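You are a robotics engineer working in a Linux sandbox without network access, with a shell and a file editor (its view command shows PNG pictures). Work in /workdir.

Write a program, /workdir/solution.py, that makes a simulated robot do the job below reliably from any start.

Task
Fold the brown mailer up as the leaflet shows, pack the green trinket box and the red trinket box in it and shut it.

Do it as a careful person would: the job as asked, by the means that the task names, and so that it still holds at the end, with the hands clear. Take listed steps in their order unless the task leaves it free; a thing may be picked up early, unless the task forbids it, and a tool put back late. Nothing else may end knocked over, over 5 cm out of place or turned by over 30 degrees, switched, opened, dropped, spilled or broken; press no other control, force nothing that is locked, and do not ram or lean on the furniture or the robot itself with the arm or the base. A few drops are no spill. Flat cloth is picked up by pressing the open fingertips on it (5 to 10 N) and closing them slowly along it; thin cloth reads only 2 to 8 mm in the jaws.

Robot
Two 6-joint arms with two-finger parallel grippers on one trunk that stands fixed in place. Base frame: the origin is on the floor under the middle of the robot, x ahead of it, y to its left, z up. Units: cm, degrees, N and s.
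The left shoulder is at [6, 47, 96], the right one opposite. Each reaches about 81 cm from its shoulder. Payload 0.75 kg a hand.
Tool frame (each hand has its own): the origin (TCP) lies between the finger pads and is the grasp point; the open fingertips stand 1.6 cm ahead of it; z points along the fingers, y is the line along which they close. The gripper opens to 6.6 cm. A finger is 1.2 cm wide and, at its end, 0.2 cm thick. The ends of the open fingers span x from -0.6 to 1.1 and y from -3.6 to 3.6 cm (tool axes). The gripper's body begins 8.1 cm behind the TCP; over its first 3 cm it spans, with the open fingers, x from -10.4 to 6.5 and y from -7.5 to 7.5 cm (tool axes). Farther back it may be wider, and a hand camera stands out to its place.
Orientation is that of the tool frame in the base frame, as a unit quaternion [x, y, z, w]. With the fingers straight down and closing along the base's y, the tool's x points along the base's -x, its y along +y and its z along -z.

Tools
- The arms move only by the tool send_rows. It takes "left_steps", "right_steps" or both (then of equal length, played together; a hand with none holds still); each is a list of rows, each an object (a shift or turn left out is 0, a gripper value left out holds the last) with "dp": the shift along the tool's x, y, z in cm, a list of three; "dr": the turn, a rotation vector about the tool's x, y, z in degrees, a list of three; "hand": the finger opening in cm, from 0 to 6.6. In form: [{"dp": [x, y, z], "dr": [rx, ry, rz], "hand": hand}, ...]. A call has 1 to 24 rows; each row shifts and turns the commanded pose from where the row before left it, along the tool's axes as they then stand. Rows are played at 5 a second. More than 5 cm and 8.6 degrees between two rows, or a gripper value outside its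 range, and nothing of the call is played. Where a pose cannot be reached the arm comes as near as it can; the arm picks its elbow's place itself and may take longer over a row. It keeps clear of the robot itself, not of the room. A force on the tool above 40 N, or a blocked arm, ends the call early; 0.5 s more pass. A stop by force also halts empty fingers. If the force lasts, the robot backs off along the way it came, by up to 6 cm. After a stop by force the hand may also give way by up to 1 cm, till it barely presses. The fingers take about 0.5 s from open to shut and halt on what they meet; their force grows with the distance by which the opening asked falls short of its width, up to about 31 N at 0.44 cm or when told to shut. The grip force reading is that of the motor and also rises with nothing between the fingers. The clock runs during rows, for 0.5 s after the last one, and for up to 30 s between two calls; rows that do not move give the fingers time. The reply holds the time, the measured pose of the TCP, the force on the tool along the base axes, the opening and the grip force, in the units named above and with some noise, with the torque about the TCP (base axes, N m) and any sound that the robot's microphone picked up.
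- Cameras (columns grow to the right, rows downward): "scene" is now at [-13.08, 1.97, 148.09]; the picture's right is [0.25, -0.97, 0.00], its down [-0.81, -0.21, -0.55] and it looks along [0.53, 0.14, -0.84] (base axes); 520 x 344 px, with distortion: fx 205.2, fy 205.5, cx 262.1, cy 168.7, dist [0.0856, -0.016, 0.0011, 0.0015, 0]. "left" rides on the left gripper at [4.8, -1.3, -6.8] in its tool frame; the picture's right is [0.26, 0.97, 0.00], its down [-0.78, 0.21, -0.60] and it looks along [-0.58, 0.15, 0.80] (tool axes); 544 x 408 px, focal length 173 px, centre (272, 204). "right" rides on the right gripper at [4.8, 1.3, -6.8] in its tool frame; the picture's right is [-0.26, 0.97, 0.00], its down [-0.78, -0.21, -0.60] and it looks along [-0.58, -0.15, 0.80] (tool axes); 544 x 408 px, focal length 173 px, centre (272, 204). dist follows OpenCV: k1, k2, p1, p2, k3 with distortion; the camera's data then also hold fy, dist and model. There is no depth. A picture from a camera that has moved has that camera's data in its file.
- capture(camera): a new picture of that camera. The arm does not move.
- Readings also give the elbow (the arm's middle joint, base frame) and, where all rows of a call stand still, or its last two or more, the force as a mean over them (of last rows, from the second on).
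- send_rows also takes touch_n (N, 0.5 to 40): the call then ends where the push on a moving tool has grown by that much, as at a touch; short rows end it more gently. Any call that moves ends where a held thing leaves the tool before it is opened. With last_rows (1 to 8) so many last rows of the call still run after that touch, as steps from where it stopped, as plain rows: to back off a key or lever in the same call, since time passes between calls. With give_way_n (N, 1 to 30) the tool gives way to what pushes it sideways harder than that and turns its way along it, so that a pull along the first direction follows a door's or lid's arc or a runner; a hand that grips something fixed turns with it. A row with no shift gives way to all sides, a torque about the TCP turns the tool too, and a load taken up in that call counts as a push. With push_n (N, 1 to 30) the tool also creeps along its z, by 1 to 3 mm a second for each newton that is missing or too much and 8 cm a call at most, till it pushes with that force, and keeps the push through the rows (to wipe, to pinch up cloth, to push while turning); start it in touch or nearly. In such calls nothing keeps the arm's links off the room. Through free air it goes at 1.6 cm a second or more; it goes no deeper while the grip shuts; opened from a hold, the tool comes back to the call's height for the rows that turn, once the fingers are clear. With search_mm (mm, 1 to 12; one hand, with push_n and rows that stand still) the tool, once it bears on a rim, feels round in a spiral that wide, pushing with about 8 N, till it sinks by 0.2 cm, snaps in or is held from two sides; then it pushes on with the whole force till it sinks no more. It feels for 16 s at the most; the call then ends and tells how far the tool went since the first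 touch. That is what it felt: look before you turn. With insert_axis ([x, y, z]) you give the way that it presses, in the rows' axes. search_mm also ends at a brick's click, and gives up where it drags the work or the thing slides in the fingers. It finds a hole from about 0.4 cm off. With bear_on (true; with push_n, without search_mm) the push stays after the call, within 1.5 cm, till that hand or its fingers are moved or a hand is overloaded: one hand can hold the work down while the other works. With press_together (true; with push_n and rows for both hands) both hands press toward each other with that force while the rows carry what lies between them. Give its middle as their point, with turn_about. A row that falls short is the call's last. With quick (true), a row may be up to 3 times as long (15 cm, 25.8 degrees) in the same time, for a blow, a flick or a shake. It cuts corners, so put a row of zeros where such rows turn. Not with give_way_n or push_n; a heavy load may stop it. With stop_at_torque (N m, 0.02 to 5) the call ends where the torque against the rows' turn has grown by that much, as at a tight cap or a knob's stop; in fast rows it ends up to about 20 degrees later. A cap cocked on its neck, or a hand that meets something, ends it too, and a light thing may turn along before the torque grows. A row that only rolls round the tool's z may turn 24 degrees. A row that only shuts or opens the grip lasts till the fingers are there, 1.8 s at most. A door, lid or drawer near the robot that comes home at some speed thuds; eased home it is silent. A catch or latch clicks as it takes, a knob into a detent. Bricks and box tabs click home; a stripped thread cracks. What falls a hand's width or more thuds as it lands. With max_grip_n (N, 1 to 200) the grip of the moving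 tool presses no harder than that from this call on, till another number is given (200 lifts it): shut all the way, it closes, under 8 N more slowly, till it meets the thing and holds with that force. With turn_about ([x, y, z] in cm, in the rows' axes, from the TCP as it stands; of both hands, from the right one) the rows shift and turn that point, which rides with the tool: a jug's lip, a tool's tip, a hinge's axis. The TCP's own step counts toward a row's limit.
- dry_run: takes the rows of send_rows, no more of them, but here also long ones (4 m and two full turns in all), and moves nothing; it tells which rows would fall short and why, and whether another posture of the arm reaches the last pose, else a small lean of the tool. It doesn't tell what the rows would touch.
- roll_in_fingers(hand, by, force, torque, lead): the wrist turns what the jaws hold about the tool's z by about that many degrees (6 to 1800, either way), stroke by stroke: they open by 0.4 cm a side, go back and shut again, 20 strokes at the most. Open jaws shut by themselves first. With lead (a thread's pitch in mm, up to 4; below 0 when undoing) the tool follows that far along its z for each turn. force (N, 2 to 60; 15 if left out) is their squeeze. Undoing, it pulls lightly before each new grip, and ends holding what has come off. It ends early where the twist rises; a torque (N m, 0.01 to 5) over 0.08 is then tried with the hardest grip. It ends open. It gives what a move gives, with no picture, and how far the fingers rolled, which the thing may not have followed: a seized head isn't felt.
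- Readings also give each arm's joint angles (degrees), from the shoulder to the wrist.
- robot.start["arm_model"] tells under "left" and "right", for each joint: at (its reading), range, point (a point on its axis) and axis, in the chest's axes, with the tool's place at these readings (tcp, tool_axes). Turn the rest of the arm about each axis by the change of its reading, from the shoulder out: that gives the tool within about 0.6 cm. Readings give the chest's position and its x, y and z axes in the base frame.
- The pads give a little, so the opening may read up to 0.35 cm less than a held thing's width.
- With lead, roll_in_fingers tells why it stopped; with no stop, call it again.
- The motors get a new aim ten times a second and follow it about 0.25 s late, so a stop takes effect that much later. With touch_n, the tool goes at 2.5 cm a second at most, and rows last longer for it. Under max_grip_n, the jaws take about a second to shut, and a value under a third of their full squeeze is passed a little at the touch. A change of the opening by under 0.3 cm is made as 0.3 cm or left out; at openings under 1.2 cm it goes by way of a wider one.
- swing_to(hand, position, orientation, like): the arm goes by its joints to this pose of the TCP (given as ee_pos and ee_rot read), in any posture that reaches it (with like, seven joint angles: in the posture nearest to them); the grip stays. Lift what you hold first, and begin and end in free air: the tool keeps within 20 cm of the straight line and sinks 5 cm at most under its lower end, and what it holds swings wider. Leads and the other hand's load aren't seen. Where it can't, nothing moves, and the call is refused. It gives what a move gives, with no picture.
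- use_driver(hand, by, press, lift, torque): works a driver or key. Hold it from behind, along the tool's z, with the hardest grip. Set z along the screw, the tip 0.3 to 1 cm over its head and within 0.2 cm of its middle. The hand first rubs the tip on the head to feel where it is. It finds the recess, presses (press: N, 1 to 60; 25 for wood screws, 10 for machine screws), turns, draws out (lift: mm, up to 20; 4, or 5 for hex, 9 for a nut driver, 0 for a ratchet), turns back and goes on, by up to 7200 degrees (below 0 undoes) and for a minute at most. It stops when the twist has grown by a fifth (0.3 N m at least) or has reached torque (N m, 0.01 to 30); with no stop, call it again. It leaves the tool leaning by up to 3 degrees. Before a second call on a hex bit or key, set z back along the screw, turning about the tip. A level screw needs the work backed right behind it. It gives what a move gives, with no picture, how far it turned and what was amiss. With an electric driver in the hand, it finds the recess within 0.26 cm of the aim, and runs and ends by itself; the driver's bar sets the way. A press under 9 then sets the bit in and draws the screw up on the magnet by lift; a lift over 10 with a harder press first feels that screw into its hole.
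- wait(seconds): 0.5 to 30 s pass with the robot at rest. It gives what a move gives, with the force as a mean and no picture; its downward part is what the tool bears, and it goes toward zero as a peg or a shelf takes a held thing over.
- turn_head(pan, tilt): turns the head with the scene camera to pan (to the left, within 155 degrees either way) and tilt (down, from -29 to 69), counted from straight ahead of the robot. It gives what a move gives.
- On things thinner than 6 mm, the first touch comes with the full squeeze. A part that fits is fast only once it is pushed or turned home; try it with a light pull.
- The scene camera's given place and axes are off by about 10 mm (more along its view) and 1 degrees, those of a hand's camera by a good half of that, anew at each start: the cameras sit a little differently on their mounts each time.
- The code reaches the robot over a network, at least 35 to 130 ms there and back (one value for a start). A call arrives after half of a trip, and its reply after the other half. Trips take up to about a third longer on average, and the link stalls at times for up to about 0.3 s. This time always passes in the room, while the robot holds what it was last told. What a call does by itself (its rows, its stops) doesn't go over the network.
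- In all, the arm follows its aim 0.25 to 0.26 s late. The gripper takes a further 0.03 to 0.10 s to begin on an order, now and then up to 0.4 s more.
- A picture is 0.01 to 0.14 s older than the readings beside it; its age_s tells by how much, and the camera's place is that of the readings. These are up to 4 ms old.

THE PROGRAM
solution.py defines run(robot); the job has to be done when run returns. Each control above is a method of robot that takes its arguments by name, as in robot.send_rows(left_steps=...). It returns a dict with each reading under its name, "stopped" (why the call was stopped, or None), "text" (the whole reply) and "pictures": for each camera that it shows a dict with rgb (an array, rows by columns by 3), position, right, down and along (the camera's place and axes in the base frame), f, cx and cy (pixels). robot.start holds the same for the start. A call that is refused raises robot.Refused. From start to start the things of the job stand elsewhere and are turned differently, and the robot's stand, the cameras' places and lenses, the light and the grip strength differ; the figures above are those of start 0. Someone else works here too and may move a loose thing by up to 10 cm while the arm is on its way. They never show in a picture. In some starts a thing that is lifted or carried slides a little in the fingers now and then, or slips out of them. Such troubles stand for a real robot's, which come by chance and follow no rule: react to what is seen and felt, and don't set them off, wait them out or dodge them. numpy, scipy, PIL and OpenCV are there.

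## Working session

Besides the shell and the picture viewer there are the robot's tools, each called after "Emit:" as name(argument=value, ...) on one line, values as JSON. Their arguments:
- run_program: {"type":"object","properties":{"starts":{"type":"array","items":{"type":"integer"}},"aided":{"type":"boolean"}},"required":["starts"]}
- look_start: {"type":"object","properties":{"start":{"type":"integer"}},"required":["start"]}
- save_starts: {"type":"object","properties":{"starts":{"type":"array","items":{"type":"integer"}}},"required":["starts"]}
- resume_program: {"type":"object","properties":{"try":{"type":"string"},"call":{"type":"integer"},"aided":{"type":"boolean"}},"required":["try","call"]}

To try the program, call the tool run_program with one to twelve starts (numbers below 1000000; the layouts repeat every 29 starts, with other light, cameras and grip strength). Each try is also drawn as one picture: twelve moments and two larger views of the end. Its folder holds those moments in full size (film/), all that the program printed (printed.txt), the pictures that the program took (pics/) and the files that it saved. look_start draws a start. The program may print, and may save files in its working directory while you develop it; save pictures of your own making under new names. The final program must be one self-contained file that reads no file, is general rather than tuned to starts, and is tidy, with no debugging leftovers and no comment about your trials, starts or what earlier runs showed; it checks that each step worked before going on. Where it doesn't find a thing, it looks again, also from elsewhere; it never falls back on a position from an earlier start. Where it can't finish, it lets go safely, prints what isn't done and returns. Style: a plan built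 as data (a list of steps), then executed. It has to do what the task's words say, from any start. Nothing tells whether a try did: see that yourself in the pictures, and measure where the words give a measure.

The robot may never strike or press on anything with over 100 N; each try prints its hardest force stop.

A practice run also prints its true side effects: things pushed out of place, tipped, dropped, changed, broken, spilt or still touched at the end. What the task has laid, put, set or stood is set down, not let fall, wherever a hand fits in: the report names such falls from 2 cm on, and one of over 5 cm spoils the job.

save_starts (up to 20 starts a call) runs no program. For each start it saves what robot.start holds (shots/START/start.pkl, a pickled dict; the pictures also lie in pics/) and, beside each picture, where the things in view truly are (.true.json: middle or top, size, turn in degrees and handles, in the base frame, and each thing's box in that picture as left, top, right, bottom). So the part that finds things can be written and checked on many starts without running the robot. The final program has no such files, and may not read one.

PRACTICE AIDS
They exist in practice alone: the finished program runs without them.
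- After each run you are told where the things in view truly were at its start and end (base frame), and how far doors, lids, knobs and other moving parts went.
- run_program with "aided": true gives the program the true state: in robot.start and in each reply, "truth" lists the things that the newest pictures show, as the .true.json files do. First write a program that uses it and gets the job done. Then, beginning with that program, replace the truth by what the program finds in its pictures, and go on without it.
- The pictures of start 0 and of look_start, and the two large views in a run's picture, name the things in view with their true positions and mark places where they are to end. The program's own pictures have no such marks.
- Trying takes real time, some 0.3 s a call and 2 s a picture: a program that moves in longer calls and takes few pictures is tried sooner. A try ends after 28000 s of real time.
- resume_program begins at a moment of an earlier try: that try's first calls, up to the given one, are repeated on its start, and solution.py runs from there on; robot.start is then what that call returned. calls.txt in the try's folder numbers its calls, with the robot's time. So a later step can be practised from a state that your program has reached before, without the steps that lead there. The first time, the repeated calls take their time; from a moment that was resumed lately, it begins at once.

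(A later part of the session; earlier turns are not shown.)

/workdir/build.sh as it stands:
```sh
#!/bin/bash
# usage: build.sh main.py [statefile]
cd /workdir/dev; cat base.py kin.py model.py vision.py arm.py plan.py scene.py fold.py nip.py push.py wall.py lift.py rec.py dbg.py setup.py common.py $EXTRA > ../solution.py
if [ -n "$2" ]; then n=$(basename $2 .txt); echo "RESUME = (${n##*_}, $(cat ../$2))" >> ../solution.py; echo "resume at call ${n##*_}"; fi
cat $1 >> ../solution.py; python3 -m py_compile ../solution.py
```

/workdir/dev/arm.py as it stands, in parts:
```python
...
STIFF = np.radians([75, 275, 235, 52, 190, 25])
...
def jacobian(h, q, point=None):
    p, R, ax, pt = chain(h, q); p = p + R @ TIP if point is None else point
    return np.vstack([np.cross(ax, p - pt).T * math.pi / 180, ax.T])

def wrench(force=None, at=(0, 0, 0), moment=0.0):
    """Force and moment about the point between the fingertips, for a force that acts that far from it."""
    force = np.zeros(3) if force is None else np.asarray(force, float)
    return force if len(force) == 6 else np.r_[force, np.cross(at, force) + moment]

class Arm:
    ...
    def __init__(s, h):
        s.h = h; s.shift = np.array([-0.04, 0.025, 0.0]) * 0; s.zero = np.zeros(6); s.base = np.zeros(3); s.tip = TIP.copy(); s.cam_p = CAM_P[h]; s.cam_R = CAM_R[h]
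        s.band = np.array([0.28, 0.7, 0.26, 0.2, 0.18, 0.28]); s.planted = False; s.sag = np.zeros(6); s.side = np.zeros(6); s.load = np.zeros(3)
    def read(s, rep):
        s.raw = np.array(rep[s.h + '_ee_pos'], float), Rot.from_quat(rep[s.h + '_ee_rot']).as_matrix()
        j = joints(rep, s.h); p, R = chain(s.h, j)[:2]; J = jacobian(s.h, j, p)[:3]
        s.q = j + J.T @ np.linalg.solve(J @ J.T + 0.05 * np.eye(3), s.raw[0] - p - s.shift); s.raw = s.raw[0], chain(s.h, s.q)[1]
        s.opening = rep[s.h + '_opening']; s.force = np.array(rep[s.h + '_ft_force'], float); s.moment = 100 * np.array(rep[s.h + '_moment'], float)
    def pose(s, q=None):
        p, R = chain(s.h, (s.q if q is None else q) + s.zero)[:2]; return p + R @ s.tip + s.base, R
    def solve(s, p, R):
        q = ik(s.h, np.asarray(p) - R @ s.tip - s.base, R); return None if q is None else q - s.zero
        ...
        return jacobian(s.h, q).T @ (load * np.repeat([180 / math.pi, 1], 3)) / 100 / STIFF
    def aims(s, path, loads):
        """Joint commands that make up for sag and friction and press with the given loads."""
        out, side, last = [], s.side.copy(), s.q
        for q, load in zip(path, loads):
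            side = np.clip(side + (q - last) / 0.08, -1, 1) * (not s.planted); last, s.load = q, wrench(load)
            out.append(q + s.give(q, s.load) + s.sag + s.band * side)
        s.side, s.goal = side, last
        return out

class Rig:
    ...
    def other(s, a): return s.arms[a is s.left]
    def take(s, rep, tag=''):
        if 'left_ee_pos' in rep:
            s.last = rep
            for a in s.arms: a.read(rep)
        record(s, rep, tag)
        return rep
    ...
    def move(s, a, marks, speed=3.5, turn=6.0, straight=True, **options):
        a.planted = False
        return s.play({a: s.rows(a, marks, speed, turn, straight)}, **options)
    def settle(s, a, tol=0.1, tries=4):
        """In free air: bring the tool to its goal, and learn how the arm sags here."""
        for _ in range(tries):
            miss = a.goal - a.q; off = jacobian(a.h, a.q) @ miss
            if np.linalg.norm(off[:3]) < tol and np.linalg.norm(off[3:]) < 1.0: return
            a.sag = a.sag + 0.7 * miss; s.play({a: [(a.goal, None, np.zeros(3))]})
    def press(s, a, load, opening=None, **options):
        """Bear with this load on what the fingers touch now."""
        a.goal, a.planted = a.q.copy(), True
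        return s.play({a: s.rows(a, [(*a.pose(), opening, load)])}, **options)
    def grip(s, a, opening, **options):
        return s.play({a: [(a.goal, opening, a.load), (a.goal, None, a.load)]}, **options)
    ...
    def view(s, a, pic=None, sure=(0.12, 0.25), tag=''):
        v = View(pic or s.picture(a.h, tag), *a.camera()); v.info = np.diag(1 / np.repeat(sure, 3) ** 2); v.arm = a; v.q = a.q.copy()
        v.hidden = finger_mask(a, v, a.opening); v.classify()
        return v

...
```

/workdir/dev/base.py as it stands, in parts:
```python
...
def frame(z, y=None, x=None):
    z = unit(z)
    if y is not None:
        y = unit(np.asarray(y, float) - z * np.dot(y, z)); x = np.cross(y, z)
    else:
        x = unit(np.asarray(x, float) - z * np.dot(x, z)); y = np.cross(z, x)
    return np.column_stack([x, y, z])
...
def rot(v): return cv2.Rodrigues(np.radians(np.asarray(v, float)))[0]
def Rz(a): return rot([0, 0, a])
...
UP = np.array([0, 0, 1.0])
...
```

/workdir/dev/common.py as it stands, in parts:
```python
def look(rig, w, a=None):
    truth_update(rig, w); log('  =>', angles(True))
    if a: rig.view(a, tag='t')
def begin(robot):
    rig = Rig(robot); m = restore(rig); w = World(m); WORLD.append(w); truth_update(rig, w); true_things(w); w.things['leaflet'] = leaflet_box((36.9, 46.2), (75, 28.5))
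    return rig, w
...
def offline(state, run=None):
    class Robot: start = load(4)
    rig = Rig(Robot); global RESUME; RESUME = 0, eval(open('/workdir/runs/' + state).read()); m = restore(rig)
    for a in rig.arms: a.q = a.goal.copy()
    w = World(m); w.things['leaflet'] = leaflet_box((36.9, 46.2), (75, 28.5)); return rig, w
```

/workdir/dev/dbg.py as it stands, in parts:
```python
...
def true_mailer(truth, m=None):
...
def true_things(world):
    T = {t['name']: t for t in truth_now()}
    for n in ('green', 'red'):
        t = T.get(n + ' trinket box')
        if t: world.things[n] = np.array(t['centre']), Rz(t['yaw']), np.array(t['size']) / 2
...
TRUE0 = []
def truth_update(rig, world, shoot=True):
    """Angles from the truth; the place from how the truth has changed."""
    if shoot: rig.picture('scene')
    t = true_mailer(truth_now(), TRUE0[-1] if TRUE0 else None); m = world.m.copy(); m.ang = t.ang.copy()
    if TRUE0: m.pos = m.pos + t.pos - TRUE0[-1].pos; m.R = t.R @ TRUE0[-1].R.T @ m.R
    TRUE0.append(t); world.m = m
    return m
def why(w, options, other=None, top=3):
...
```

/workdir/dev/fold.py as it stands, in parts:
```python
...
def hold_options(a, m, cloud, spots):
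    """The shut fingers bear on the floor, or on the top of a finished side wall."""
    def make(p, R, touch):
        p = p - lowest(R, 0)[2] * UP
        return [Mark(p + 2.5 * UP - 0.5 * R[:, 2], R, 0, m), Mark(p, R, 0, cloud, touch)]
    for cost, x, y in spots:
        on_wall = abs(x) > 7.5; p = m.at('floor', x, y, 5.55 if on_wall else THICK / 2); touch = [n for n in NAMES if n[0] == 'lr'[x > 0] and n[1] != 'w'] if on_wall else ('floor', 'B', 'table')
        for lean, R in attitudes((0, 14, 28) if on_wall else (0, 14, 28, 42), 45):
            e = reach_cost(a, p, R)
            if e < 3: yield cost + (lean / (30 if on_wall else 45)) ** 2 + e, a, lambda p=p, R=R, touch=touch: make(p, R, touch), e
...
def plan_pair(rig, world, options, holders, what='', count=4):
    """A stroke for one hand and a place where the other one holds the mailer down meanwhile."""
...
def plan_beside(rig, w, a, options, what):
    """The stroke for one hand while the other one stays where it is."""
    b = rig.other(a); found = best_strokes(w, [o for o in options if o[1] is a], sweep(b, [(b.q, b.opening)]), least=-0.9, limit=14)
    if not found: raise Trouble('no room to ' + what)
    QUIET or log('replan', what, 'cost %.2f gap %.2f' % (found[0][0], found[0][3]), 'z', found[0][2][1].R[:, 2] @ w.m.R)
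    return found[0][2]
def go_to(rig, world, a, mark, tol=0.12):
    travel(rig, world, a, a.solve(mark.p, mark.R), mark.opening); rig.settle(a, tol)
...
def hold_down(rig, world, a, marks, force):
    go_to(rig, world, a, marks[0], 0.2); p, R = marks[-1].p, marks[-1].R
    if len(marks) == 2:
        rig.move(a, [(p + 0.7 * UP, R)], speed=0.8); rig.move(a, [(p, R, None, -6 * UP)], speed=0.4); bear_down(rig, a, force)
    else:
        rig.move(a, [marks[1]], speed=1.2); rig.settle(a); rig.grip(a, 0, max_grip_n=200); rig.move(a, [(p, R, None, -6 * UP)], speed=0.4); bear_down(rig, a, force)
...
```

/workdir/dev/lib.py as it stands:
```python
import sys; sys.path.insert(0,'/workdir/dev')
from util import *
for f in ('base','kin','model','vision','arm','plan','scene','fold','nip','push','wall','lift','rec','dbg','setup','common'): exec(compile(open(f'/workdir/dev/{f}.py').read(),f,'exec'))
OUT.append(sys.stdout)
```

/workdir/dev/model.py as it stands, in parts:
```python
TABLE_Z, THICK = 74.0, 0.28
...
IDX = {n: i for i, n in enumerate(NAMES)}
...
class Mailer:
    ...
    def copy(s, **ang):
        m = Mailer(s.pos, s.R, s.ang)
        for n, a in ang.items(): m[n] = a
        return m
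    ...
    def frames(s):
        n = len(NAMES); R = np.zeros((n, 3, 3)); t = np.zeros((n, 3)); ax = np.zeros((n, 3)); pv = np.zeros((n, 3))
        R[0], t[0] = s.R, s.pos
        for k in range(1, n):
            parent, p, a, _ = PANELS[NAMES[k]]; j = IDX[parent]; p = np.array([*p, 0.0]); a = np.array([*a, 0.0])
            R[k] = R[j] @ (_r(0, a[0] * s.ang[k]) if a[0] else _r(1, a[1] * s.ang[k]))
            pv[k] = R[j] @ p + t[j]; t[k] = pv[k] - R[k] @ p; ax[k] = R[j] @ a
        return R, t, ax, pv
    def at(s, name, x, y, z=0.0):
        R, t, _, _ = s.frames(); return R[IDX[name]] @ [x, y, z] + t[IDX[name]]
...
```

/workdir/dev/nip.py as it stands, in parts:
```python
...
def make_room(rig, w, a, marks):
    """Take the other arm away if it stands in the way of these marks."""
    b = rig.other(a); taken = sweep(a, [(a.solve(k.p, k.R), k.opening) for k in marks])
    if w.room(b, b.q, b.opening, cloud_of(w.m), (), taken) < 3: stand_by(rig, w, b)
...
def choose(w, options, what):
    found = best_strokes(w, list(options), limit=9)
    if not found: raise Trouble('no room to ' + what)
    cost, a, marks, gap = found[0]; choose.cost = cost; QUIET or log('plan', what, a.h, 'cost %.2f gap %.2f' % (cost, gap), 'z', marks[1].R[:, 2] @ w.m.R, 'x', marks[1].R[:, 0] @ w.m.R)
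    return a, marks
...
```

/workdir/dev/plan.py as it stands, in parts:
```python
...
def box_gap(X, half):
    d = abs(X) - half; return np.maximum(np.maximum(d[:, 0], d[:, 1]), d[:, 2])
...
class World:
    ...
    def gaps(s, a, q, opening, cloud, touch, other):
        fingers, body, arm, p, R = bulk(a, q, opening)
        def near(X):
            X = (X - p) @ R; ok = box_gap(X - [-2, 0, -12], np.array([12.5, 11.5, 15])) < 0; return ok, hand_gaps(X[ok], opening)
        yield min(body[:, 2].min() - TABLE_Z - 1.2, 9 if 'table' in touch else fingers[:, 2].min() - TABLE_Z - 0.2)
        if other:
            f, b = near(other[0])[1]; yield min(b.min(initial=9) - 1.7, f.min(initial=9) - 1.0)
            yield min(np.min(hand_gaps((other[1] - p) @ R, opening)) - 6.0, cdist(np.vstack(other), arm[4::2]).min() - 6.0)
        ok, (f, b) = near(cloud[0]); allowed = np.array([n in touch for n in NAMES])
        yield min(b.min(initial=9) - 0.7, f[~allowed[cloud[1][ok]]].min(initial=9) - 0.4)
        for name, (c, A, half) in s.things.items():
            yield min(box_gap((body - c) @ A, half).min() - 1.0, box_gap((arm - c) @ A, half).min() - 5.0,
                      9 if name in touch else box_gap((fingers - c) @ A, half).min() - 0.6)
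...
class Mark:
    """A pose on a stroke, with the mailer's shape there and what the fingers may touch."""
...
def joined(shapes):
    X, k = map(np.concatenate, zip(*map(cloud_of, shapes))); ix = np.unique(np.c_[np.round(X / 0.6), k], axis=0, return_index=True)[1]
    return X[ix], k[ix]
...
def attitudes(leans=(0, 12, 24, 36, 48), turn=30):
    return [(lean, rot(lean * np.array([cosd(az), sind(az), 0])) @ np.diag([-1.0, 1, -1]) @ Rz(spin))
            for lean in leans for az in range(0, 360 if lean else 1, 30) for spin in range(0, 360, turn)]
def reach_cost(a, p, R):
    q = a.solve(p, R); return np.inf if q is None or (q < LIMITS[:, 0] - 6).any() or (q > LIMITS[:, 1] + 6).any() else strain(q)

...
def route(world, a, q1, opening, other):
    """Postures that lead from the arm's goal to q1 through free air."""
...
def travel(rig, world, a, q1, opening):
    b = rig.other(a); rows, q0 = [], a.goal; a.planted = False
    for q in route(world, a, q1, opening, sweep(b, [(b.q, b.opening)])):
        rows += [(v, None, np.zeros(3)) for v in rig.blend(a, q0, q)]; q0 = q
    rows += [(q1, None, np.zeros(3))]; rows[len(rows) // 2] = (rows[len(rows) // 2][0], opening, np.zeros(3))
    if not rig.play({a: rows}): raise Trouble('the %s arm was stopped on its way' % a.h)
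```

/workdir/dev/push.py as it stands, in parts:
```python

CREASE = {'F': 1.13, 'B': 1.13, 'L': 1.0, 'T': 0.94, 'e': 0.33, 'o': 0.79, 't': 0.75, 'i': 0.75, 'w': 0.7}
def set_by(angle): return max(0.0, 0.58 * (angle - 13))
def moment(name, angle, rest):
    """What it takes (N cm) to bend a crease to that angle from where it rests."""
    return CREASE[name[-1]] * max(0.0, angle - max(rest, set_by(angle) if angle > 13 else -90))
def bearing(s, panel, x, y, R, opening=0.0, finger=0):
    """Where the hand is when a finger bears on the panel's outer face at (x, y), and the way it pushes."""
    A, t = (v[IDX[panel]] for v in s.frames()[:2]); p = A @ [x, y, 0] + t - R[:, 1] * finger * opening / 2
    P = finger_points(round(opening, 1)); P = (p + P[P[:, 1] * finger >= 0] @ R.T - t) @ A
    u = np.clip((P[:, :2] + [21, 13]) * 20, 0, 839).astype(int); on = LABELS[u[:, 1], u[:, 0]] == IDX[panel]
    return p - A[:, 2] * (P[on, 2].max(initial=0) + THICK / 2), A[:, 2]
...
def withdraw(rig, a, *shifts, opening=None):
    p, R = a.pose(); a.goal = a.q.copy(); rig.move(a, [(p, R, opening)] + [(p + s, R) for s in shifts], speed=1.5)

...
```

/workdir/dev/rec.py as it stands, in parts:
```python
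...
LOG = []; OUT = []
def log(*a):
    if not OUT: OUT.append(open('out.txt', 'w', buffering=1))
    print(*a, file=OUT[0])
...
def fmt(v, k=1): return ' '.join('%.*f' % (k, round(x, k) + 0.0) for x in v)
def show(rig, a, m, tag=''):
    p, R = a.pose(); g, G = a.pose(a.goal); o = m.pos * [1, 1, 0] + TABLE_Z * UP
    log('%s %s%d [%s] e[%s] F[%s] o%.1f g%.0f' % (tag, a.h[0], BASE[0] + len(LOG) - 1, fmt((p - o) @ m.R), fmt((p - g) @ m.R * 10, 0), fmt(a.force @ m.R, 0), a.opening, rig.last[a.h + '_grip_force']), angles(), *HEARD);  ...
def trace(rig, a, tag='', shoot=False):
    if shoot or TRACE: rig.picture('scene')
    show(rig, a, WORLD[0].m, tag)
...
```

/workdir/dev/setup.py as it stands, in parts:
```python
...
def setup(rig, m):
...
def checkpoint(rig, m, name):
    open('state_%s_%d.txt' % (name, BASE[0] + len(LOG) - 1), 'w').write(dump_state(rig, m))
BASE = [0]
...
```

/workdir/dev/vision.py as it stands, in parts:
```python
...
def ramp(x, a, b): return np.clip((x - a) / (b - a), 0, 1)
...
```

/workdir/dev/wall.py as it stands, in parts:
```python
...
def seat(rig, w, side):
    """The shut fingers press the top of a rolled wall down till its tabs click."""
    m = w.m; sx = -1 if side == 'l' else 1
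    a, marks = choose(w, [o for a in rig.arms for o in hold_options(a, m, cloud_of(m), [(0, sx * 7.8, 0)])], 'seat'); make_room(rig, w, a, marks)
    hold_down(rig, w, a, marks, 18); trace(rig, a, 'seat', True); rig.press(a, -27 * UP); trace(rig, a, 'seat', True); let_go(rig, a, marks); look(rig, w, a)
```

```bash
cd /workdir && python3 - <<'E'
s=open('/workdir/dev/fold.py').read()
s=s.replace("""        for lean, R in attitudes((0, 14, 28) if on_wall else (0, 14, 28, 42), 45):
            e = reach_cost(a, p, R)""","""        for lean, R in [(lean, m.R @ R @ Rz(90)) for lean, R in attitudes((0, 14, 28), 180)] if on_wall else attitudes((0, 14, 28, 42), 45):
            e = reach_cost(a, p, R)""").replace("m.R @ R @ Rz(90))","m.R @ R)")
open('/workdir/dev/fold.py','w').write(s)
s=open('/workdir/dev/wall.py').read()
s=s.replace("hold_down(rig, w, a, marks, 18); trace(rig, a, 'seat', True); rig.press(a, -27 * UP); trace(rig, a, 'seat', True); let_go","hold_down(rig, w, a, marks, 18); trace(rig, a, 'seat', True); let_go")
open('/workdir/dev/wall.py','w').write(s)
s=open('/workdir/dev/plan.py').read()
s=s.replace("""        yield min(b.min(initial=9) - 0.7, f[~allowed[cloud[1][ok]]].min(initial=9) - 0.4)
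""","""        yield min(b.min(initial=9) - 0.7, f[~allowed[cloud[1][ok]]].min(initial=9) - 0.4)
        if a.held: yield min(box_gap(((cloud[0] - p) @ R - a.held[0]) @ a.held[1], a.held[2]).min(), p[2] - TABLE_Z - 4.0) - 0.5
""")
open('/workdir/dev/plan.py','w').write(s)
s=open('/workdir/dev/arm.py').read()
s=s.replace("s.planted = False; s.sag","s.planted = False; s.held = None; s.sag")
open('/workdir/dev/arm.py','w').write(s)
E
cat > dev/pack.py <<'E'

def grasp_axes(yaw, side, forward, flip):
    return Rz(yaw) @ rot([0, side, 0]) @ rot([forward, 0, 0]) @ frame(-UP, y=[flip, 0, 0])
def pack_options(rig, w, name, slot):
    """Take a trinket box across its short side and stand it on the mailer's floor, at x = slot."""
    m = w.m; centre, axes, half = w.things[name]; yaw = math.degrees(math.atan2(axes[1, 0], axes[0, 0])); others = [n for n in ('green', 'red') if n in w.things]
    def make(heading, side, forward, flip, twist):
        R = grasp_axes(heading, side, forward, flip); ahead = 0.025 * forward; p = centre + Rz(heading)[:, 1] * ahead + (half[2] - 1.25) * UP
        S = grasp_axes(m.yaw + twist, 0, forward, flip); to = m.at('floor', slot, 0.4, THICK / 2 + 2 * half[2] - 1.25) + Rz(m.yaw + twist)[:, 1] * ahead
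        return [Mark(p - 1.0 * R[:, 2] + 2.5 * UP, R, 6.6, m), Mark(p, R, 6.6, m, (name, 'board')), Mark(p + 5 * UP, R, 4.4, m, (name,)),
                Mark(to + 7.5 * UP - 1.5 * m.R[:, 1], S, 4.4, m), Mark(to + 4 * UP - 0.4 * m.R[:, 1], S, 4.4, m, ('li', 'ri', 'lt', 'rt')), Mark(to, S, 5.2, m, ('floor', 'li', 'ri', 'lt', 'rt', *others))]
    for a in rig.arms:
        for skew in (0, 12, -12, 22, -22):
            for side in (0, 7, -7, 13, -13):
                for forward in (0, 10, 20, 28, 35):
                    for turn in (0, 180):
                        for flip in (1, -1):
                            cost = (skew / 20) ** 2 + (side / 11) ** 2 + (forward / 35) ** 2
                            if reach_cost(a, centre, grasp_axes(yaw + turn + skew, side, forward, flip)) < 3:
                                yield cost, a, lambda x=(yaw + turn + skew, side, forward, flip, 0): make(*x)
def pack(rig, w, name, slot):
    a, marks = choose(w, pack_options(rig, w, name, slot), 'pack ' + name); make_room(rig, w, a, marks); centre, axes, half = w.things[name]
    go_to(rig, w, a, marks[0]); rig.move(a, [marks[1]], speed=1.0); rig.settle(a, 0.2, 2); rig.grip(a, 0, max_grip_n=18); trace(rig, a, 'grip', True)
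    del w.things[name]; k = marks[1]; rig.move(a, [(marks[2].p, marks[2].R)], speed=1.2); trace(rig, a, 'up', True)
    S = marks[-1].R; a.held = S.T @ (w.m.at('floor', slot, 0.4, THICK / 2 + half[2]) - marks[-1].p), S.T @ w.m.R, half
    travel(rig, w, a, a.solve(marks[3].p, S), None); rig.settle(a); a.held = None; trace(rig, a, 'over', True); rig.view(a, tag='t')
    rig.move(a, [(marks[4].p, S), (marks[5].p + 0.7 * UP, S)], speed=1.0); rig.settle(a); rig.move(a, [(marks[5].p, S, None, -3 * UP)], speed=0.3); trace(rig, a, 'down', True)
    withdraw(rig, a, opening=5.2); rig.grip(a, 5.2); trace(rig, a, 'open', True); rig.move(a, [(k.p, S) for k in marks[4:2:-1]], speed=1.5); look(rig, w, a); true_things(w)
    log({n: (fmt((c - w.m.pos) @ w.m.R), round(math.degrees(math.atan2(A[1, 0], A[0, 0])) - w.m.yaw)) for n, (c, A, _) in w.things.items() if n in ('green', 'red')})
E
python3 - <<'E'
s=open('/workdir/dev/plan.py').read()
s=s.replace("""    b = rig.other(a); rows, q0 = [], a.goal; a.planted = False
    for q in route(world, a, q1, opening, sweep""","""    b = rig.other(a); rows, q0 = [], a.goal; a.planted = False
    for q in route(world, a, q1, a.opening if opening is None else opening, sweep""")
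open('/workdir/dev/plan.py','w').write(s)
E
sed -i 's/lift.py rec.py/lift.py pack.py lid.py rec.py/' build.sh; sed -i "s/'lift','rec'/'lift','pack','lid','rec'/" dev/lib.py; touch dev/lid.py
cat > dev/e15.py <<'E'
def main(rig, w):
    seat(rig, w, 'l'); checkpoint(rig, w.m, 'box')
    pack(rig, w, 'green', -2.6); checkpoint(rig, w.m, 'green'); pack(rig, w, 'red', 2.6); checkpoint(rig, w.m, 'packed')
E
ls runs/044_start4/state*; ./build.sh e15.py runs/044_start4/state_rolled_*.txt
```

```text
runs/044_start4/state_box_767.txt
runs/044_start4/state_held_719.txt
runs/044_start4/state_rolled_752.txt
resume at call 752
```

Emit:
resume_program(try="044_start4", call=752, aided=true)

```text
start 4: the program ran to its end; ended at 809 s after 74 calls; force stops 0; side effects: none; picture: runs/045_start4/film.png
truly, at the start (base frame, cm): brown mailer middle [36.8, 13.6, 74.1], turned -76.0 degrees; green trinket box middle [57.3, -11.4, 75.7], turned 76.0 degrees; brown mailer inside top [37.2, 13.7, 74.3], turned -76.0 degrees; red trinket box middle [59.2, -4.3, 75.7], turned 76.0 degrees; brown mailer front wall middle [28.8, 11.6, 74.1], turned to 0.0 degrees (shut 90.0, open 0.0); brown mailer left front ear middle [26.4, 21.8, 74.1], turned to -0.0 degrees (shut 90.0, open 0.0); brown mailer left outer wall middle [34.2, 24.3, 74.1], turned to -0.0 degrees (shut 90.0, open 0.0); brown mailer left wall top middle [33.5, 27.2, 74.1], turned to 0.0 degrees (shut 90.0, open 0.0); brown mailer left inner wall middle [32.8, 30.0, 74.1], turned to 0.0 degrees (shut 90.0, open 0.0); brown mailer back wall middle [44.9, 15.6, 74.1], turned to -0.0 degrees (shut 90.0, open 0.0); brown mailer left back ear middle [42.3, 25.7, 74.1], turned to 0.0 degrees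 (shut 90.0, open 0.0); brown mailer right front ear middle [31.4, 1.5, 74.1], turned to -0.0 degrees (shut 90.0, open 0.0); brown mailer right outer wall middle [39.5, 2.9, 74.1], turned to -0.0 degrees (shut 90.0, open 0.0); brown mailer right wall top middle [40.2, 0.0, 74.1], turned to 0.0 degrees (shut 90.0, open 0.0); brown mailer right back ear middle [47.3, 5.4, 74.1], turned to 0.0 degrees (shut 90.0, open 0.0); brown mailer lid middle [52.8, 17.5, 74.1], turned to -0.0 degrees (shut 90.0, open 0.0)
truly, at the end (base frame, cm): brown mailer middle [37.3, 4.5, 74.1], turned -84.0 degrees; green trinket box middle [36.4, 8.7, 75.4], turned 91.0 degrees; brown mailer inside top [37.7, 4.5, 74.3], turned -84.0 degrees; red trinket box middle [36.9, 2.2, 75.4], turned 86.0 degrees; brown mailer right wall top middle [38.2, -3.5, 79.5], turned to 89.2 degrees (shut 90.0, open 0.0); brown mailer lid middle [43.2, 5.2, 84.9], turned to -1.1 degrees (shut 90.0, open 0.0); brown mailer front wall middle [31.7, 3.9, 76.8], turned to 89.4 degrees (shut 90.0, open 0.0); brown mailer right inner wall middle [38.2, -3.1, 76.9], turned to 90.0 degrees (shut 90.0, open 0.0); brown mailer right front ear middle [35.1, -3.8, 76.7], turned to 89.5 degrees (shut 90.0, open 0.0); brown mailer right outer wall middle [38.3, -3.8, 76.8], turned to 89.5 degrees (shut 90.0, open 0.0); brown mailer right lid wing middle [44.2, -3.9, 85.1], turned to 1.0 degrees (shut 90.0, open 0.0); brown mailer back wall middle [43.0, 5.1, 76.8], turned to 89.3 degrees (shut 90.0, open 0.0); brown mailer left wall top middle [36.4, 12.5, 79.4], turned to 91.6 degrees (shut 90.0, open 0.0); brown mailer tuck flap middle [43.4, 5.2, 92.7], turned to -0.0 degrees (shut 90.0, open 0.0); brown mailer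 left inner wall middle [36.5, 12.1, 76.8], turned to 87.6 degrees (shut 90.0, open 0.0); brown mailer left outer wall middle [36.4, 12.8, 76.8], turned to 89.5 degrees (shut 90.0, open 0.0)
truly, parts that move: brown mailer front wall turns from 90 (shut) to 0 (open) degrees: 0 at the start, 0 to 89.4 on the way, 89.4 at the end; brown mailer left front ear turns from 90 (shut) to 0 (open) degrees: -0 at the start, -0 to 91.4 on the way, 89.5 at the end; brown mailer left outer wall turns from 90 (shut) to 0 (open) degrees: -0 at the start, -0 to 90.5 on the way, 89.5 at the end; brown mailer left wall top turns from 90 (shut) to 0 (open) degrees: 0 at the start, 0 to 98.8 on the way, 91.6 at the end; brown mailer left inner wall turns from 90 (shut) to 0 (open) degrees: 0 at the start, 0 to 107.6 on the way, 87.6 at the end; brown mailer back wall turns from 90 (shut) to 0 (open) degrees: -0 at the start, -0 to 89.3 on the way, 89.3 at the end; brown mailer left back ear turns from 90 (shut) to 0 (open) degrees: 0 at the start, 0 to 91.3 on the way, 89.5 at the end; brown mailer right front ear turns from 90 (shut) to 0 (open) degrees: -0 at the start, -0 to 90.4 on the way, 89.5 at the end
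```

```bash
cd /workdir && cat runs/045_start4/out.txt | cut -c1-200
```

```text
plan seat left cost 0.00 gap 1.00 z [ 0.  0. -1.] x [-1. -0.  0.]
seat l763 [-7.8 -0.1 5.4] e[0 0 -2] F[2 2 16] o0.0 g23 B=89 F=89 lbe=90 li=88 lo=90 lt=93 L=-2 rfe=90 ri=90 rt=89 |37.6 4.8 -87 heard: click, click
  => B=89 F=89 lbe=90 li=88 lo=90 lt=92 L=-2 rfe=90 ri=90 rt=89 |37.6 5.2 -88
plan pack green right cost 2.58 gap 0.27 z [ 0.17  0.55 -0.82] x [-0.24 -0.78 -0.57]
grip r775 [17.6 21.0 1.5] e[0 0 -1] F[3 -5 2] o4.3 g4 ro=90
up r777 [17.7 21.0 6.1] e[2 0 -5] F[-2 0 -3] o4.2 g16 
over r783 [-2.4 -0.1 8.8] e[2 1 0] F[0 0 -3] o4.2 g17 
down r789 [-2.7 1.3 1.5] e[-1 0 1] F[8 -4 6] o4.2 g16 
open r792 [-2.7 1.3 1.4] e[0 1 -1] F[-3 1 -2] o5.2 g0 
  => B=89 F=89 li=88 lo=90 lt=92 rfe=90 ri=90 ro=90 rt=89 |37.6 5.3 -88
{'green': ('-2.5 0.5 1.3', 180), 'red': ('10.4 22.4 1.6', 163)}
plan pack red right cost 5.65 gap -0.09 z [-0.05  0.58 -0.81] x [-0.14 -0.81 -0.57]
grip r804 [10.5 23.3 1.5] e[0 1 -1] F[-6 7 0] o4.6 g15 
up r806 [10.5 23.3 6.1] e[0 1 -5] F[-7 7 -1] o4.6 g16 
over r812 [2.5 -0.3 8.8] e[-1 0 0] F[-4 2 -2] o4.6 g16 
down r820 [2.5 1.4 1.8] e[-1 2 5] F[7 -5 9] o4.6 g16  |37.7 5.2 -87
open r823 [2.5 1.6 1.5] e[0 1 -3] F[-5 2 -2] o5.2 g0  |37.3 4.5 -84
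  => B=89 F=89 li=88 lo=90 lt=92 rfe=90 ri=90 ro=90 rt=89 |37.3 4.5 -84
{'green': ('-4.5 0.9 1.3', 174), 'red': ('2.1 0.6 1.3', 169)}
```

```bash
cd /workdir && ls runs/045_start4/state*; sed -n 1,16p runs/033_start4/out.txt | cut -c1-150; grep -A12 "lift lbe" runs/027_start4/out.txt | head -5 | cut -c1-150; sed -n 1,40p runs/027_start4/out.txt | cut -c1-130 | tail -28
```

```text
runs/045_start4/state_box_766.txt
runs/045_start4/state_green_795.txt
runs/045_start4/state_packed_826.txt
plan fold rbe right cost 4.08 gaps 0.08 1.00 z [-0.6  -0.3  -0.74] x [ 0.8  -0.16 -0.58] hold [-2.    1.    0.24] [ 0.  0. -1.]
hold l304 [-2.4 0.9 0.2] e[0 0 0] F[8 5 19] o0.0 g23 B=40 F=86 lbe=88 lfe=-34 rfe=-34 |37.6 3.5 -87
follow x[0 0 0] r312 [11.9 9.1 1.4] e[0 -1 -1] F[-3 6 -2] o0.0 g26 
follow x[0 0 0] r314 [12.0 8.2 2.5] e[0 -1 0] F[-1 7 -3] o0.0 g26 B=46 rbe=11
follow x[0 0 0] r316 [11.8 7.5 3.4] e[1 0 -1] F[-2 7 -4] o0.0 g26 B=50 rbe=22
follow x[0 0 0] r318 [10.6 6.3 4.6] e[-4 -3 1] F[-2 7 -4] o0.0 g26 rbe=54
follow x[0 1 0] r320 [9.5 5.6 5.2] e[-5 -5 1] F[0 3 -3] o0.0 g25 B=48 rbe=78
follow x[0 2 -1] r322 [8.6 5.7 5.7] e[-2 -2 3] F[5 -4 2] o0.0 g26 B=44 rbe=88
follow x[0 3 -2] r324 [7.5 5.8 5.7] e[-1 -1 2] F[4 -5 3] o0.0 g26 rbe=102
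follow x[-1 3 -3] r326 [6.5 6.7 5.2] e[1 1 1] F[3 -5 4] o0.0 g26 B=36 rbe=119
follow x[-1 3 -3] r328 [5.9 7.5 3.8] e[5 1 -6] F[4 -6 3] o0.0 g26 B=31 rbe=141
follow x[-2 4 -2] r330 [5.2 8.4 2.5] e[6 2 -8] F[4 -7 2] o0.0 g26 B=26 rbe=166
follow x[-2 3 0] r332 [4.9 9.0 1.6] e[7 2 -6] F[4 -6 5] o0.0 g26 B=11 L=3 rbe=172 rw=3
follow x[0 0 0] r334 [10.1 6.2 5.2] e[2 1 1] F[-4 6 -3] o0.0 g26 B=25 L=0 rbe=92 rw=1
  => B=25 F=86 lbe=88 lfe=-34 rbe=92 rfe=-34 |37.6 3.6 -87
plan fold rfe right cost 3.79 gaps 0.34 0.36 z [ 0.  0. -1.] x [-0.56 -0.83  0.  ] hold [-2.2  -5.83  3.35] [ 0.67  0.   -0.74]
plan lift lbe left cost 4.00 gaps 0.03 0.61 z [ 0.1  0.  -1. ] x [ 0. -1.  0.] hold [6.5  4.   0.41] [-0.3   0.36 -0.88]
hold r200 [6.5 4.0 0.4] e[0 0 -1] F[-2 2 16] o0.0 g26 
land l208 [-10.9 7.8 0.4] e[0 -1 0] F[-1 -2 1] o6.0 g0 
squeeze l211 [-11.3 7.7 0.3] e[-2 0 0] F[-7 1 0] o3.7 g3 
up 5 l213 [-11.4 7.8 0.7] e[0 -1 -1] F[0 3 -2] o3.7 g3 lbe=4
follow x[0 0 0] l223 [-10.5 7.8 3.4] e[-5 -1 0] F[-10 -2 6] o3.4 g4 
follow x[2 1 -1] l225 [-10.1 7.9 3.7] e[-9 0 -1] F[-15 -5 8] o3.4 g5 lbe=42 |35.3 7.5 -72
follow x[4 1 -2] l227 [-8.1 8.2 5.1] e[-1 3 11] F[-14 -4 21] o3.4 g5 lbe=68 |35.4 7.5 -73
follow x[3 1 -4] l229 [-5.2 8.0 5.6] e[16 1 17] F[0 0 16] o3.2 g0 lbe=102
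follow x[0 0 -5] l231 [-4.3 8.0 5.3] e[15 1 14] F[2 2 15] o3.2 g0 lbe=111
follow x[-2 -1 -4] l233 [-3.5 8.0 4.9] e[15 1 12] F[5 2 13] o3.1 g0 lbe=122
follow x[-3 -1 -4] l235 [-4.2 7.4 2.8] e[0 -5 -4] F[-1 0 2] o3.3 g0 lbe=131
follow x[-4 0 -2] l237 [-4.1 7.5 1.8] e[-6 -4 -8] F[-5 -2 2] o3.3 g0 lbe=146
follow x[-2 1 0] l239 [-3.8 7.7 1.3] e[-7 -2 -8] F[-5 -2 2] o3.3 g1 lbe=161
follow x[-1 1 2] l241 [-3.3 7.9 0.9] e[-4 0 -5] F[-5 -2 2] o3.3 g0 lbe=172
follow x[0 0 0] l243 [-6.8 7.8 3.9] e[1 -1 -1] F[5 2 -2] o3.3 g0 lbe=88
  => F=87 lbe=88 rfe=-34 |35.4 7.5 -73
plan lift rbe right cost 7.27 gaps -0.01 0.34 z [-0.1   0.34 -0.94] x [-0.    0.94  0.34] hold [-6.5   4.    0.47] [ 0.65  0.14 -0
hold l254 [-6.5 4.1 0.6] e[0 1 0] F[0 0 17] o0.0 g26  |35.5 7.3 -73
land r260 [10.9 7.7 0.5] e[0 -1 -1] F[1 -4 3] o6.0 g0 
squeeze r263 [12.1 8.2 0.4] e[1 0 1] F[7 -2 1] o2.5 g5  |35.6 7.3 -72
up 5 r265 [12.1 8.0 0.5] e[1 2 -3] F[0 8 -2] o2.4 g2 rbe=2 |35.5 7.4 -73
up 11 r267 [12.2 7.8 0.9] e[1 0 -4] F[3 4 -3] o2.4 g1 rbe=6
follow x[0 0 0] r269 [9.4 7.0 2.8] e[-11 -9 -6] F[1 1 -2] o2.7 g0 rbe=0
follow x[1 0 2] r271 [9.1 7.7 3.9] e[-5 -1 2] F[4 -6 1] o2.7 g0 
follow x[2 0 1] r273 [8.2 7.8 4.1] e[-2 0 1] F[5 -6 0] o2.7 g0 
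follow x[2 0 1] r275 [6.7 7.6 4.0] e[-5 -3 1] F[4 -5 0] o2.7 g0 
follow x[3 0 1] r277 [6.0 7.6 3.7] e[-3 -2 -2] F[4 -6 1] o2.7 g0 
follow x[4 0 2] r279 [5.3 7.6 3.4] e[-1 -2 -3] F[5 -6 1] o2.7 g0 
follow x[4 0 2] r281 [4.7 7.7 2.7] e[1 -2 -5] F[5 -6 1] o2.7 g0 
follow x[4 0 3] r283 [4.2 7.8 2.1] e[2 0 -6] F[5 -6 1] o2.7 g0 
follow x[3 -1 4] r285 [3.7 7.8 1.4] e[2 -1 -7] F[6 -6 1] o2.7 g0 
follow x[2 -1 4] r287 [3.7 7.7 0.7] e[4 -1 -8] F[5 -6 1] o2.7 g0 
```

```bash
cd /workdir
python3 - <<'E'
s=open('/workdir/dev/rec.py').read()
s=s.replace("""F[%s] o%.1f g%.0f' % (tag, a.h[0], BASE[0] + len(LOG) - 1, fmt((p - o) @ m.R), fmt((p - g) @ m.R * 10, 0), fmt(a.force @ m.R, 0),""","""F[%s] f[%s] o%.1f g%.0f' % (tag, a.h[0], BASE[0] + len(LOG) - 1, fmt((p - o) @ m.R), fmt((p - g) @ m.R * 10, 0), fmt(a.force @ m.R, 0), fmt(a.push() @ m.R, 0),""")
open('/workdir/dev/rec.py','w').write(s)
s=open('/workdir/dev/arm.py').read()
s=s.replace("""    def aims(s, path""","""    def push(s):
        \"\"\"The force with which the fingertips press, from how far the joints trail their aims.\"\"\"
        J = jacobian(s.h, s.q)[:3].T * 1.8 / math.pi / STIFF[:, None] / s.band[:, None]
        return wrench(s.load)[:3] + np.linalg.lstsq(J, (s.goal - s.q) / s.band, rcond=None)[0]
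    def aims(s, path""")
open('/workdir/dev/arm.py','w').write(s)
E
cat > dev/lid.py <<'E'

def wing_options(rig, m, wing, top):
    """The shut fingers take a wing round by its outer face, leaning away from it."""
    sx = -1 if wing[0] == 'l' else 1; rest = m[wing]; angles = np.linspace(rest, top, math.ceil((top - rest) / 18) + 1); shapes = [m.copy(**{wing: t}) for t in angles]
    normals = [s.frames()[0][IDX[wing]][:, 2] for s in shapes]; spot = sx * 10.6, 18.9
    def make(base, follow):
        marks = []
        for t, s, n in zip(angles, shapes, normals):
            R = rot(follow * ramp(t, 0, 170) * np.cross(n, UP)) @ base; p, push = bearing(s, wing, *spot, R)
            marks.append(Mark(p, R, 0, s, (wing, 'L') if t > 150 else (wing,), push * moment(wing, t, rest) / 3.8))
        k = marks[0]; start = k.p - 0.8 * normals[0]
        return [Mark(start - 3.5 * k.R[:, 2], k.R, 0, m), Mark(start, k.R, 0, m)] + marks
    for lean, R in attitudes((0, 14, 28, 42), 30):
        for a in rig.arms if max(-R[:, 2] @ n for n in normals) < 0.45 else ():
            e = max(reach_cost(a, s.at(wing, *spot), R) for s in (shapes[0], shapes[-1]))
            for follow in (18, 32) if e < 3 else (): yield (lean / 60) ** 2 + follow / 100 + e, a, lambda x=(R, follow): make(*x), e
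def lid_holds(a, m, cloud, spots):
    """The jaws reach over the tuck flap, take the upright lid and press it down."""
    A = m.frames()[0][IDX['L']]
    def make(x, R):
        p = m.at('L', x, 20.6); return [Mark(p - 7.5 * R[:, 2], R, 2.6, m, alone=True), Mark(p, R, 2.6, m, ('L', 'T'), alone=True), Mark(p, R, 0.3, cloud, ('L', 'T'))]
    for cost, x in spots:
        for side in (0, 15, -15, 28, -28):
            for flip in (1, -1): yield cost + (side / 40) ** 2, a, lambda x=x, R=A @ rot([0, 0, side]) @ frame([0, -1, 0], y=[0, 0, flip]): make(x, R)
def fold_wing(rig, w, wing, top=172):
    m = w.m; sx = -1 if wing[0] == 'l' else 1
    a, marks, hold, _ = plan_pair(rig, w, wing_options(rig, m, wing, top), lambda b, marks: list(lid_holds(b, m, joined([k.m for k in marks]), [(0.08 * x, -sx * x) for x in (0, 2, 4)])), 'fold ' + wing)
    b = rig.other(a); make_room(rig, w, b, hold); hold_down(rig, w, b, hold, 12); trace(rig, b, 'hold', True); truth_update(rig, w, False)
    marks = plan_beside(rig, w, a, wing_options(rig, w.m, wing, top), 'fold ' + wing)
    go_to(rig, w, a, marks[0]); rig.move(a, [marks[1]], speed=1.5); follow(rig, a, marks[2:], most=5, holder=b); trace(rig, b, 'hold')
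    back = [k for k in marks[-2:1:-1] if k.m[wing] > set_by(top) - 25]
    follow(rig, a, [Mark(k.p, k.R, 0, k.m, (), k.load * ramp(-i, 1 - len(back), 1)) for i, k in enumerate(back)], each=9, speed=1.5, holder=b)
    withdraw(rig, a, -5 * a.pose()[1][:, 2]); withdraw(rig, b, opening=2.6); rig.grip(b, 2.6); withdraw(rig, b, -8 * b.pose()[1][:, 2]); look(rig, w, a)
E
sed -i "s/'w': 0.7}/'w': 0.4}/" dev/push.py
cat > /tmp/t.py <<'E'
exec(open('/workdir/dev/lib.py').read())
import time
rig,w=offline('045_start4/state_packed_826.txt'); m=w.m; print(m)
for wing in ('lw','rw'):
    t=time.time(); sx = -1 if wing[0] == 'l' else 1
    try: plan_pair(rig, w, wing_options(rig, m, wing, 172), lambda b, marks: list(lid_holds(b, m, joined([k.m for k in marks]), [(0.08 * x, -sx * x) for x in (0, 2, 4)])), 'fold ' + wing)
    except Trouble as e: print(e); why(w,list(wing_options(rig,m,wing,172))[::7])
    print(time.time()-t)
E
python3 /tmp/t.py
```

```text
F=89 B=89 lbe=90 lo=90 lt=92 li=88 rfe=90 rbe=90 ro=90 rt=89 ri=90 | [36.01  4.17 74.14] -83.2
plan fold lw left cost 2.14 gaps 0.32 0.86 z [ 0.15  0.19 -0.97] x [-0.1  -0.97 -0.21] hold [ 4.    6.02 14.94] [-0.26 -0.03 -0.97]
1.833794116973877
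plan fold rw right cost 1.82 gaps 0.50 1.00 z [-0.22 -0.1  -0.97] x [-0.11 -0.99  0.12] hold [-4.    6.02 14.94] [ 0.47 -0.03 -0.88]
1.0038340091705322
```

```bash
cd /workdir && python3 - <<'E'
s=open('/workdir/dev/setup.py').read()
s=s.replace("WORLD.append(w); truth_update(rig, w);","WORLD.append(w); TRUE0.append(true_mailer(rig.take(rig.robot.capture(camera='scene'))['truth'], m)); truth_update(rig, w, False);")
s=s.replace("def look(rig, w, a=None):\n    truth_update(rig, w); log(","def look(rig, w, a=None):\n    truth_update(rig, w)\n    for s in 'lr':\n        if w.m[s + 'i'] > 80: w.m[s + 'fe'] = w.m[s + 'be'] = TRUE0[-1][s + 'fe'] = TRUE0[-1][s + 'be'] = 90\n    log(")
open('/workdir/dev/setup.py','w').write(s)
E
cat > dev/e15.py <<'E'
def main(rig, w):
    look(rig, w); w.things.pop('green', 0); w.things.pop('red', 0)
    fold_wing(rig, w, 'lw'); checkpoint(rig, w.m, 'lw'); fold_wing(rig, w, 'rw'); checkpoint(rig, w.m, 'rw')
E
./build.sh e15.py runs/045_start4/state_packed_826.txt
```

```text
resume at call 826
```

Emit:
resume_program(try="045_start4", call=826, aided=true)

```text
start 4: the program ran to its end; ended at 902 s after 93 calls; force stops 0; side effects: none; picture: runs/046_start4/film.png
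truly, at the start (base frame, cm): brown mailer middle [36.8, 13.6, 74.1], turned -76.0 degrees; green trinket box middle [57.3, -11.4, 75.7], turned 76.0 degrees; brown mailer inside top [37.2, 13.7, 74.3], turned -76.0 degrees; red trinket box middle [59.2, -4.3, 75.7], turned 76.0 degrees; brown mailer front wall middle [28.8, 11.6, 74.1], turned to 0.0 degrees (shut 90.0, open 0.0); brown mailer left front ear middle [26.4, 21.8, 74.1], turned to -0.0 degrees (shut 90.0, open 0.0); brown mailer left outer wall middle [34.2, 24.3, 74.1], turned to -0.0 degrees (shut 90.0, open 0.0); brown mailer left wall top middle [33.5, 27.2, 74.1], turned to 0.0 degrees (shut 90.0, open 0.0); brown mailer left inner wall middle [32.8, 30.0, 74.1], turned to 0.0 degrees (shut 90.0, open 0.0); brown mailer back wall middle [44.9, 15.6, 74.1], turned to -0.0 degrees (shut 90.0, open 0.0); brown mailer left back ear middle [42.3, 25.7, 74.1], turned to 0.0 degrees (shut 90.0, open 0.0); brown mailer right front ear middle [31.4, 1.5, 74.1], turned to -0.0 degrees (shut 90.0, open 0.0); brown mailer right outer wall middle [39.5, 2.9, 74.1], turned to -0.0 degrees (shut 90.0, open 0.0); brown mailer right wall top middle [40.2, 0.0, 74.1], turned to 0.0 degrees (shut 90.0, open 0.0); brown mailer right back ear middle [47.3, 5.4, 74.1], turned to 0.0 degrees (shut 90.0, open 0.0); brown mailer lid middle [52.8, 17.5, 74.1], turned to -0.0 degrees (shut 90.0, open 0.0)
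truly, at the end (base frame, cm): brown mailer middle [36.3, 4.7, 74.1], turned -85.0 degrees; green trinket box middle [35.4, 9.0, 75.4], turned 90.0 degrees; brown mailer inside top [36.7, 4.8, 74.3], turned -85.0 degrees; red trinket box middle [35.8, 2.4, 75.4], turned 85.0 degrees; brown mailer tuck flap middle [41.9, 5.3, 92.7], turned to -0.0 degrees (shut 90.0, open 0.0); brown mailer right lid wing middle [40.6, -2.1, 85.1], turned to 89.1 degrees (shut 90.0, open 0.0); brown mailer left lid wing middle [39.3, 12.3, 85.1], turned to 89.3 degrees (shut 90.0, open 0.0); brown mailer lid middle [41.9, 5.3, 84.9], turned to -0.1 degrees (shut 90.0, open 0.0); brown mailer right wall top middle [37.0, -3.3, 79.5], turned to 89.2 degrees (shut 90.0, open 0.0); brown mailer right outer wall middle [37.0, -3.6, 76.8], turned to 89.5 degrees (shut 90.0, open 0.0); brown mailer right inner wall middle [37.0, -2.9, 76.9], turned to 90.1 degrees (shut 90.0, open 0.0); brown mailer right front ear middle [33.8, -3.5, 76.7], turned to 89.5 degrees (shut 90.0, open 0.0); brown mailer left wall top middle [35.5, 12.7, 79.4], turned to 91.5 degrees (shut 90.0, open 0.0); brown mailer left back ear middle [38.7, 13.0, 76.7], turned to 89.5 degrees (shut 90.0, open 0.0); brown mailer back wall middle [41.9, 5.3, 76.8], turned to 90.1 degrees (shut 90.0, open 0.0); brown mailer left inner wall middle [35.5, 12.3, 76.8], turned to 87.7 degrees (shut 90.0, open 0.0)
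truly, parts that move: brown mailer front wall turns from 90 (shut) to 0 (open) degrees: 0 at the start, 0 to 89.5 on the way, 89.5 at the end; brown mailer left front ear turns from 90 (shut) to 0 (open) degrees: -0 at the start, -0 to -0 on the way, -0 at the end; brown mailer left outer wall turns from 90 (shut) to 0 (open) degrees: -0 at the start, -0 to 89.7 on the way, 89.5 at the end; brown mailer left wall top turns from 90 (shut) to 0 (open) degrees: 0 at the start, 0 to 92.6 on the way, 91.5 at the end; brown mailer left inner wall turns from 90 (shut) to 0 (open) degrees: 0 at the start, 0 to 102.5 on the way, 87.7 at the end; brown mailer back wall turns from 90 (shut) to 0 (open) degrees: -0 at the start, -0 to 90.1 on the way, 90.1 at the end; brown mailer left back ear turns from 90 (shut) to 0 (open) degrees: 0 at the start, 0 to 89.5 on the way, 89.5 at the end; brown mailer right front ear turns from 90 (shut) to 0 (open) degrees: -0 at the start, -0 to 89.5 on the way, 89.5 at the end
```

```bash
cd /workdir && cat runs/046_start4/out.txt | cut -c1-200
```

```text
  => B=89 F=89 li=88 lt=92 rbe=90 rfe=90 ri=90 ro=90 rt=89 |37.3 4.5 -84
plan fold lw left cost 2.13 gaps 0.33 0.86 z [ 0.15  0.19 -0.97] x [-0.1  -0.97 -0.21] hold [ 4.    6.02 14.94] [-0.26 -0.03 -0.97]
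hold r840 [3.9 6.1 15.2] e[0 0 0] F[-1 2 12] f[0 0 -14] o0.2 g33  |36.8 4.6 -84
replan fold lw cost 1.33 gap 0.34 z [ 0.15  0.19 -0.97]
follow x[0 0 0] l845 [-10.8 7.6 13.6] e[-1 3 2] F[4 5 -1] f[-1 -2 2] o0.0 g23 lbe=90 lw=4 lo=90
follow x[0 0 -1] l847 [-10.7 6.3 13.6] e[1 1 2] F[4 7 0] f[-6 -7 7] o0.0 g23 lw=16 |36.6 4.5 -83
follow x[0 -1 -1] l849 [-10.4 5.0 13.7] e[3 1 3] F[4 8 -1] f[-7 -9 6] o0.0 g23 lw=35 |36.6 4.4 -82
follow x[-1 -1 -2] l851 [-9.7 3.9 13.8] e[4 1 4] F[3 6 1] f[-8 -10 6] o0.0 g23 lw=54
follow x[-2 -2 -3] l853 [-8.8 2.6 13.6] e[3 -3 2] F[2 5 0] f[-2 -4 0] o0.0 g23 lw=73
follow x[-3 -1 -3] l855 [-8.0 2.2 13.4] e[-1 -2 -1] F[2 4 -2] f[-1 -3 4] o0.0 g23 lw=84 |36.6 4.4 -82 t1
follow x[-2 -1 -3] l857 [-7.2 2.4 13.4] e[-2 0 -1] F[-2 1 0] f[7 3 -5] o0.0 g23 lw=100 |36.6 4.4 -83
follow x[-1 0 -4] l859 [-6.0 2.7 13.4] e[0 1 0] F[-2 -1 1] f[0 -1 -1] o0.0 g23 lw=121
follow x[-2 -1 -3] l861 [-5.4 3.4 13.2] e[-3 3 -3] F[-3 -2 1] f[-8 -5 10] o0.0 g23 lw=139
follow x[-1 -1 -3] l863 [-4.9 4.4 13.2] e[-5 6 -2] F[-5 -3 0] f[-3 -1 5] o0.0 g23 lw=159
follow x[-1 -2 -2] l865 [-4.6 5.3 13.2] e[-6 5 -2] F[-5 -6 0] f[-4 1 7] o0.0 g23 lw=172 |36.8 4.6 -85
hold r865 [4.1 6.4 15.3] e[0 -2 0] F[2 1 11] f[5 -8 -5] o0.2 g33 
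follow x[0 0 0] l867 [-9.3 2.8 13.4] e[-1 -1 -1] F[-3 -3 0] f[-7 -5 13] o0.0 g23 lw=90
  => B=90 F=90 lbe=90 li=88 lw=89 lo=90 lt=92 rbe=90 rt=89 |36.8 4.6 -85
plan fold rw right cost 1.84 gaps 0.43 0.77 z [-0.2   0.14 -0.97] x [0.11 0.99 0.12] hold [-2.    5.75 14.95] [ 0.47 -0.01 -0.88]
hold l884 [-2.0 5.7 15.1] e[0 0 0] F[0 -1 9] f[0 0 -12] o0.2 g33  |36.2 4.7 -85
replan fold rw cost 1.03 gap 0.44 z [-0.2   0.14 -0.97]
follow x[0 0 0] r891 [10.7 7.4 13.4] e[1 4 0] F[-4 7 0] f[-2 2 -8] o0.0 g26 rw=3
follow x[1 -2 1] r893 [10.6 6.1 13.5] e[-2 2 1] F[-4 9 -2] f[0 -4 -3] o0.0 g26 rw=21
follow x[2 -3 1] r895 [10.4 4.9 13.7] e[-3 1 3] F[-3 6 0] f[-2 -2 -7] o0.0 g26 rw=35 |36.1 4.8 -86
follow x[3 -4 0] r897 [9.6 3.6 13.8] e[-5 0 4] F[-2 6 1] f[-7 2 -14] o0.0 g26 rw=54
follow x[3 -4 0] r899 [8.5 2.1 13.5] e[-7 -7 1] F[-2 4 0] f[-9 6 -13] o0.0 g26 rw=73
follow x[4 -3 0] r901 [7.5 1.9 13.3] e[-5 -4 -1] F[-2 5 0] f[-9 6 -13] o0.0 g26 rw=86 |36.1 4.8 -85 t1
follow x[4 -2 0] r903 [6.7 2.4 13.4] e[-1 1 0] F[-2 4 -1] f[-10 7 -11] o0.0 g26 rw=97
follow x[4 -2 0] r905 [5.8 2.7 13.4] e[-1 2 0] F[-1 2 0] f[-7 5 -8] o0.0 g26 rw=112
follow x[4 -3 1] r907 [5.3 3.4 13.6] e[2 4 2] F[5 -5 1] f[-9 8 -9] o0.0 g26 rw=127
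follow x[4 -3 0] r909 [5.0 4.5 13.5] e[7 9 1] F[5 -5 1] f[-8 9 -10] o0.0 g26 rw=149
follow x[3 -4 0] r911 [4.7 5.5 13.4] e[8 9 0] F[5 -9 1] f[-13 16 -16] o0.0 g26 rw=172 |36.2 4.7 -85
hold l911 [-1.9 6.4 15.0] e[-1 1 0] F[0 3 11] f[-6 -6 -5] o0.2 g33 
follow x[0 0 0] r913 [9.3 3.0 13.5] e[1 3 1] F[3 -4 0] f[-6 5 -9] o0.0 g26 rw=89
  => B=90 li=88 lw=89 lo=90 lt=92 rfe=90 ri=90 rw=89 ro=90 rt=89 |36.3 4.7 -85
```

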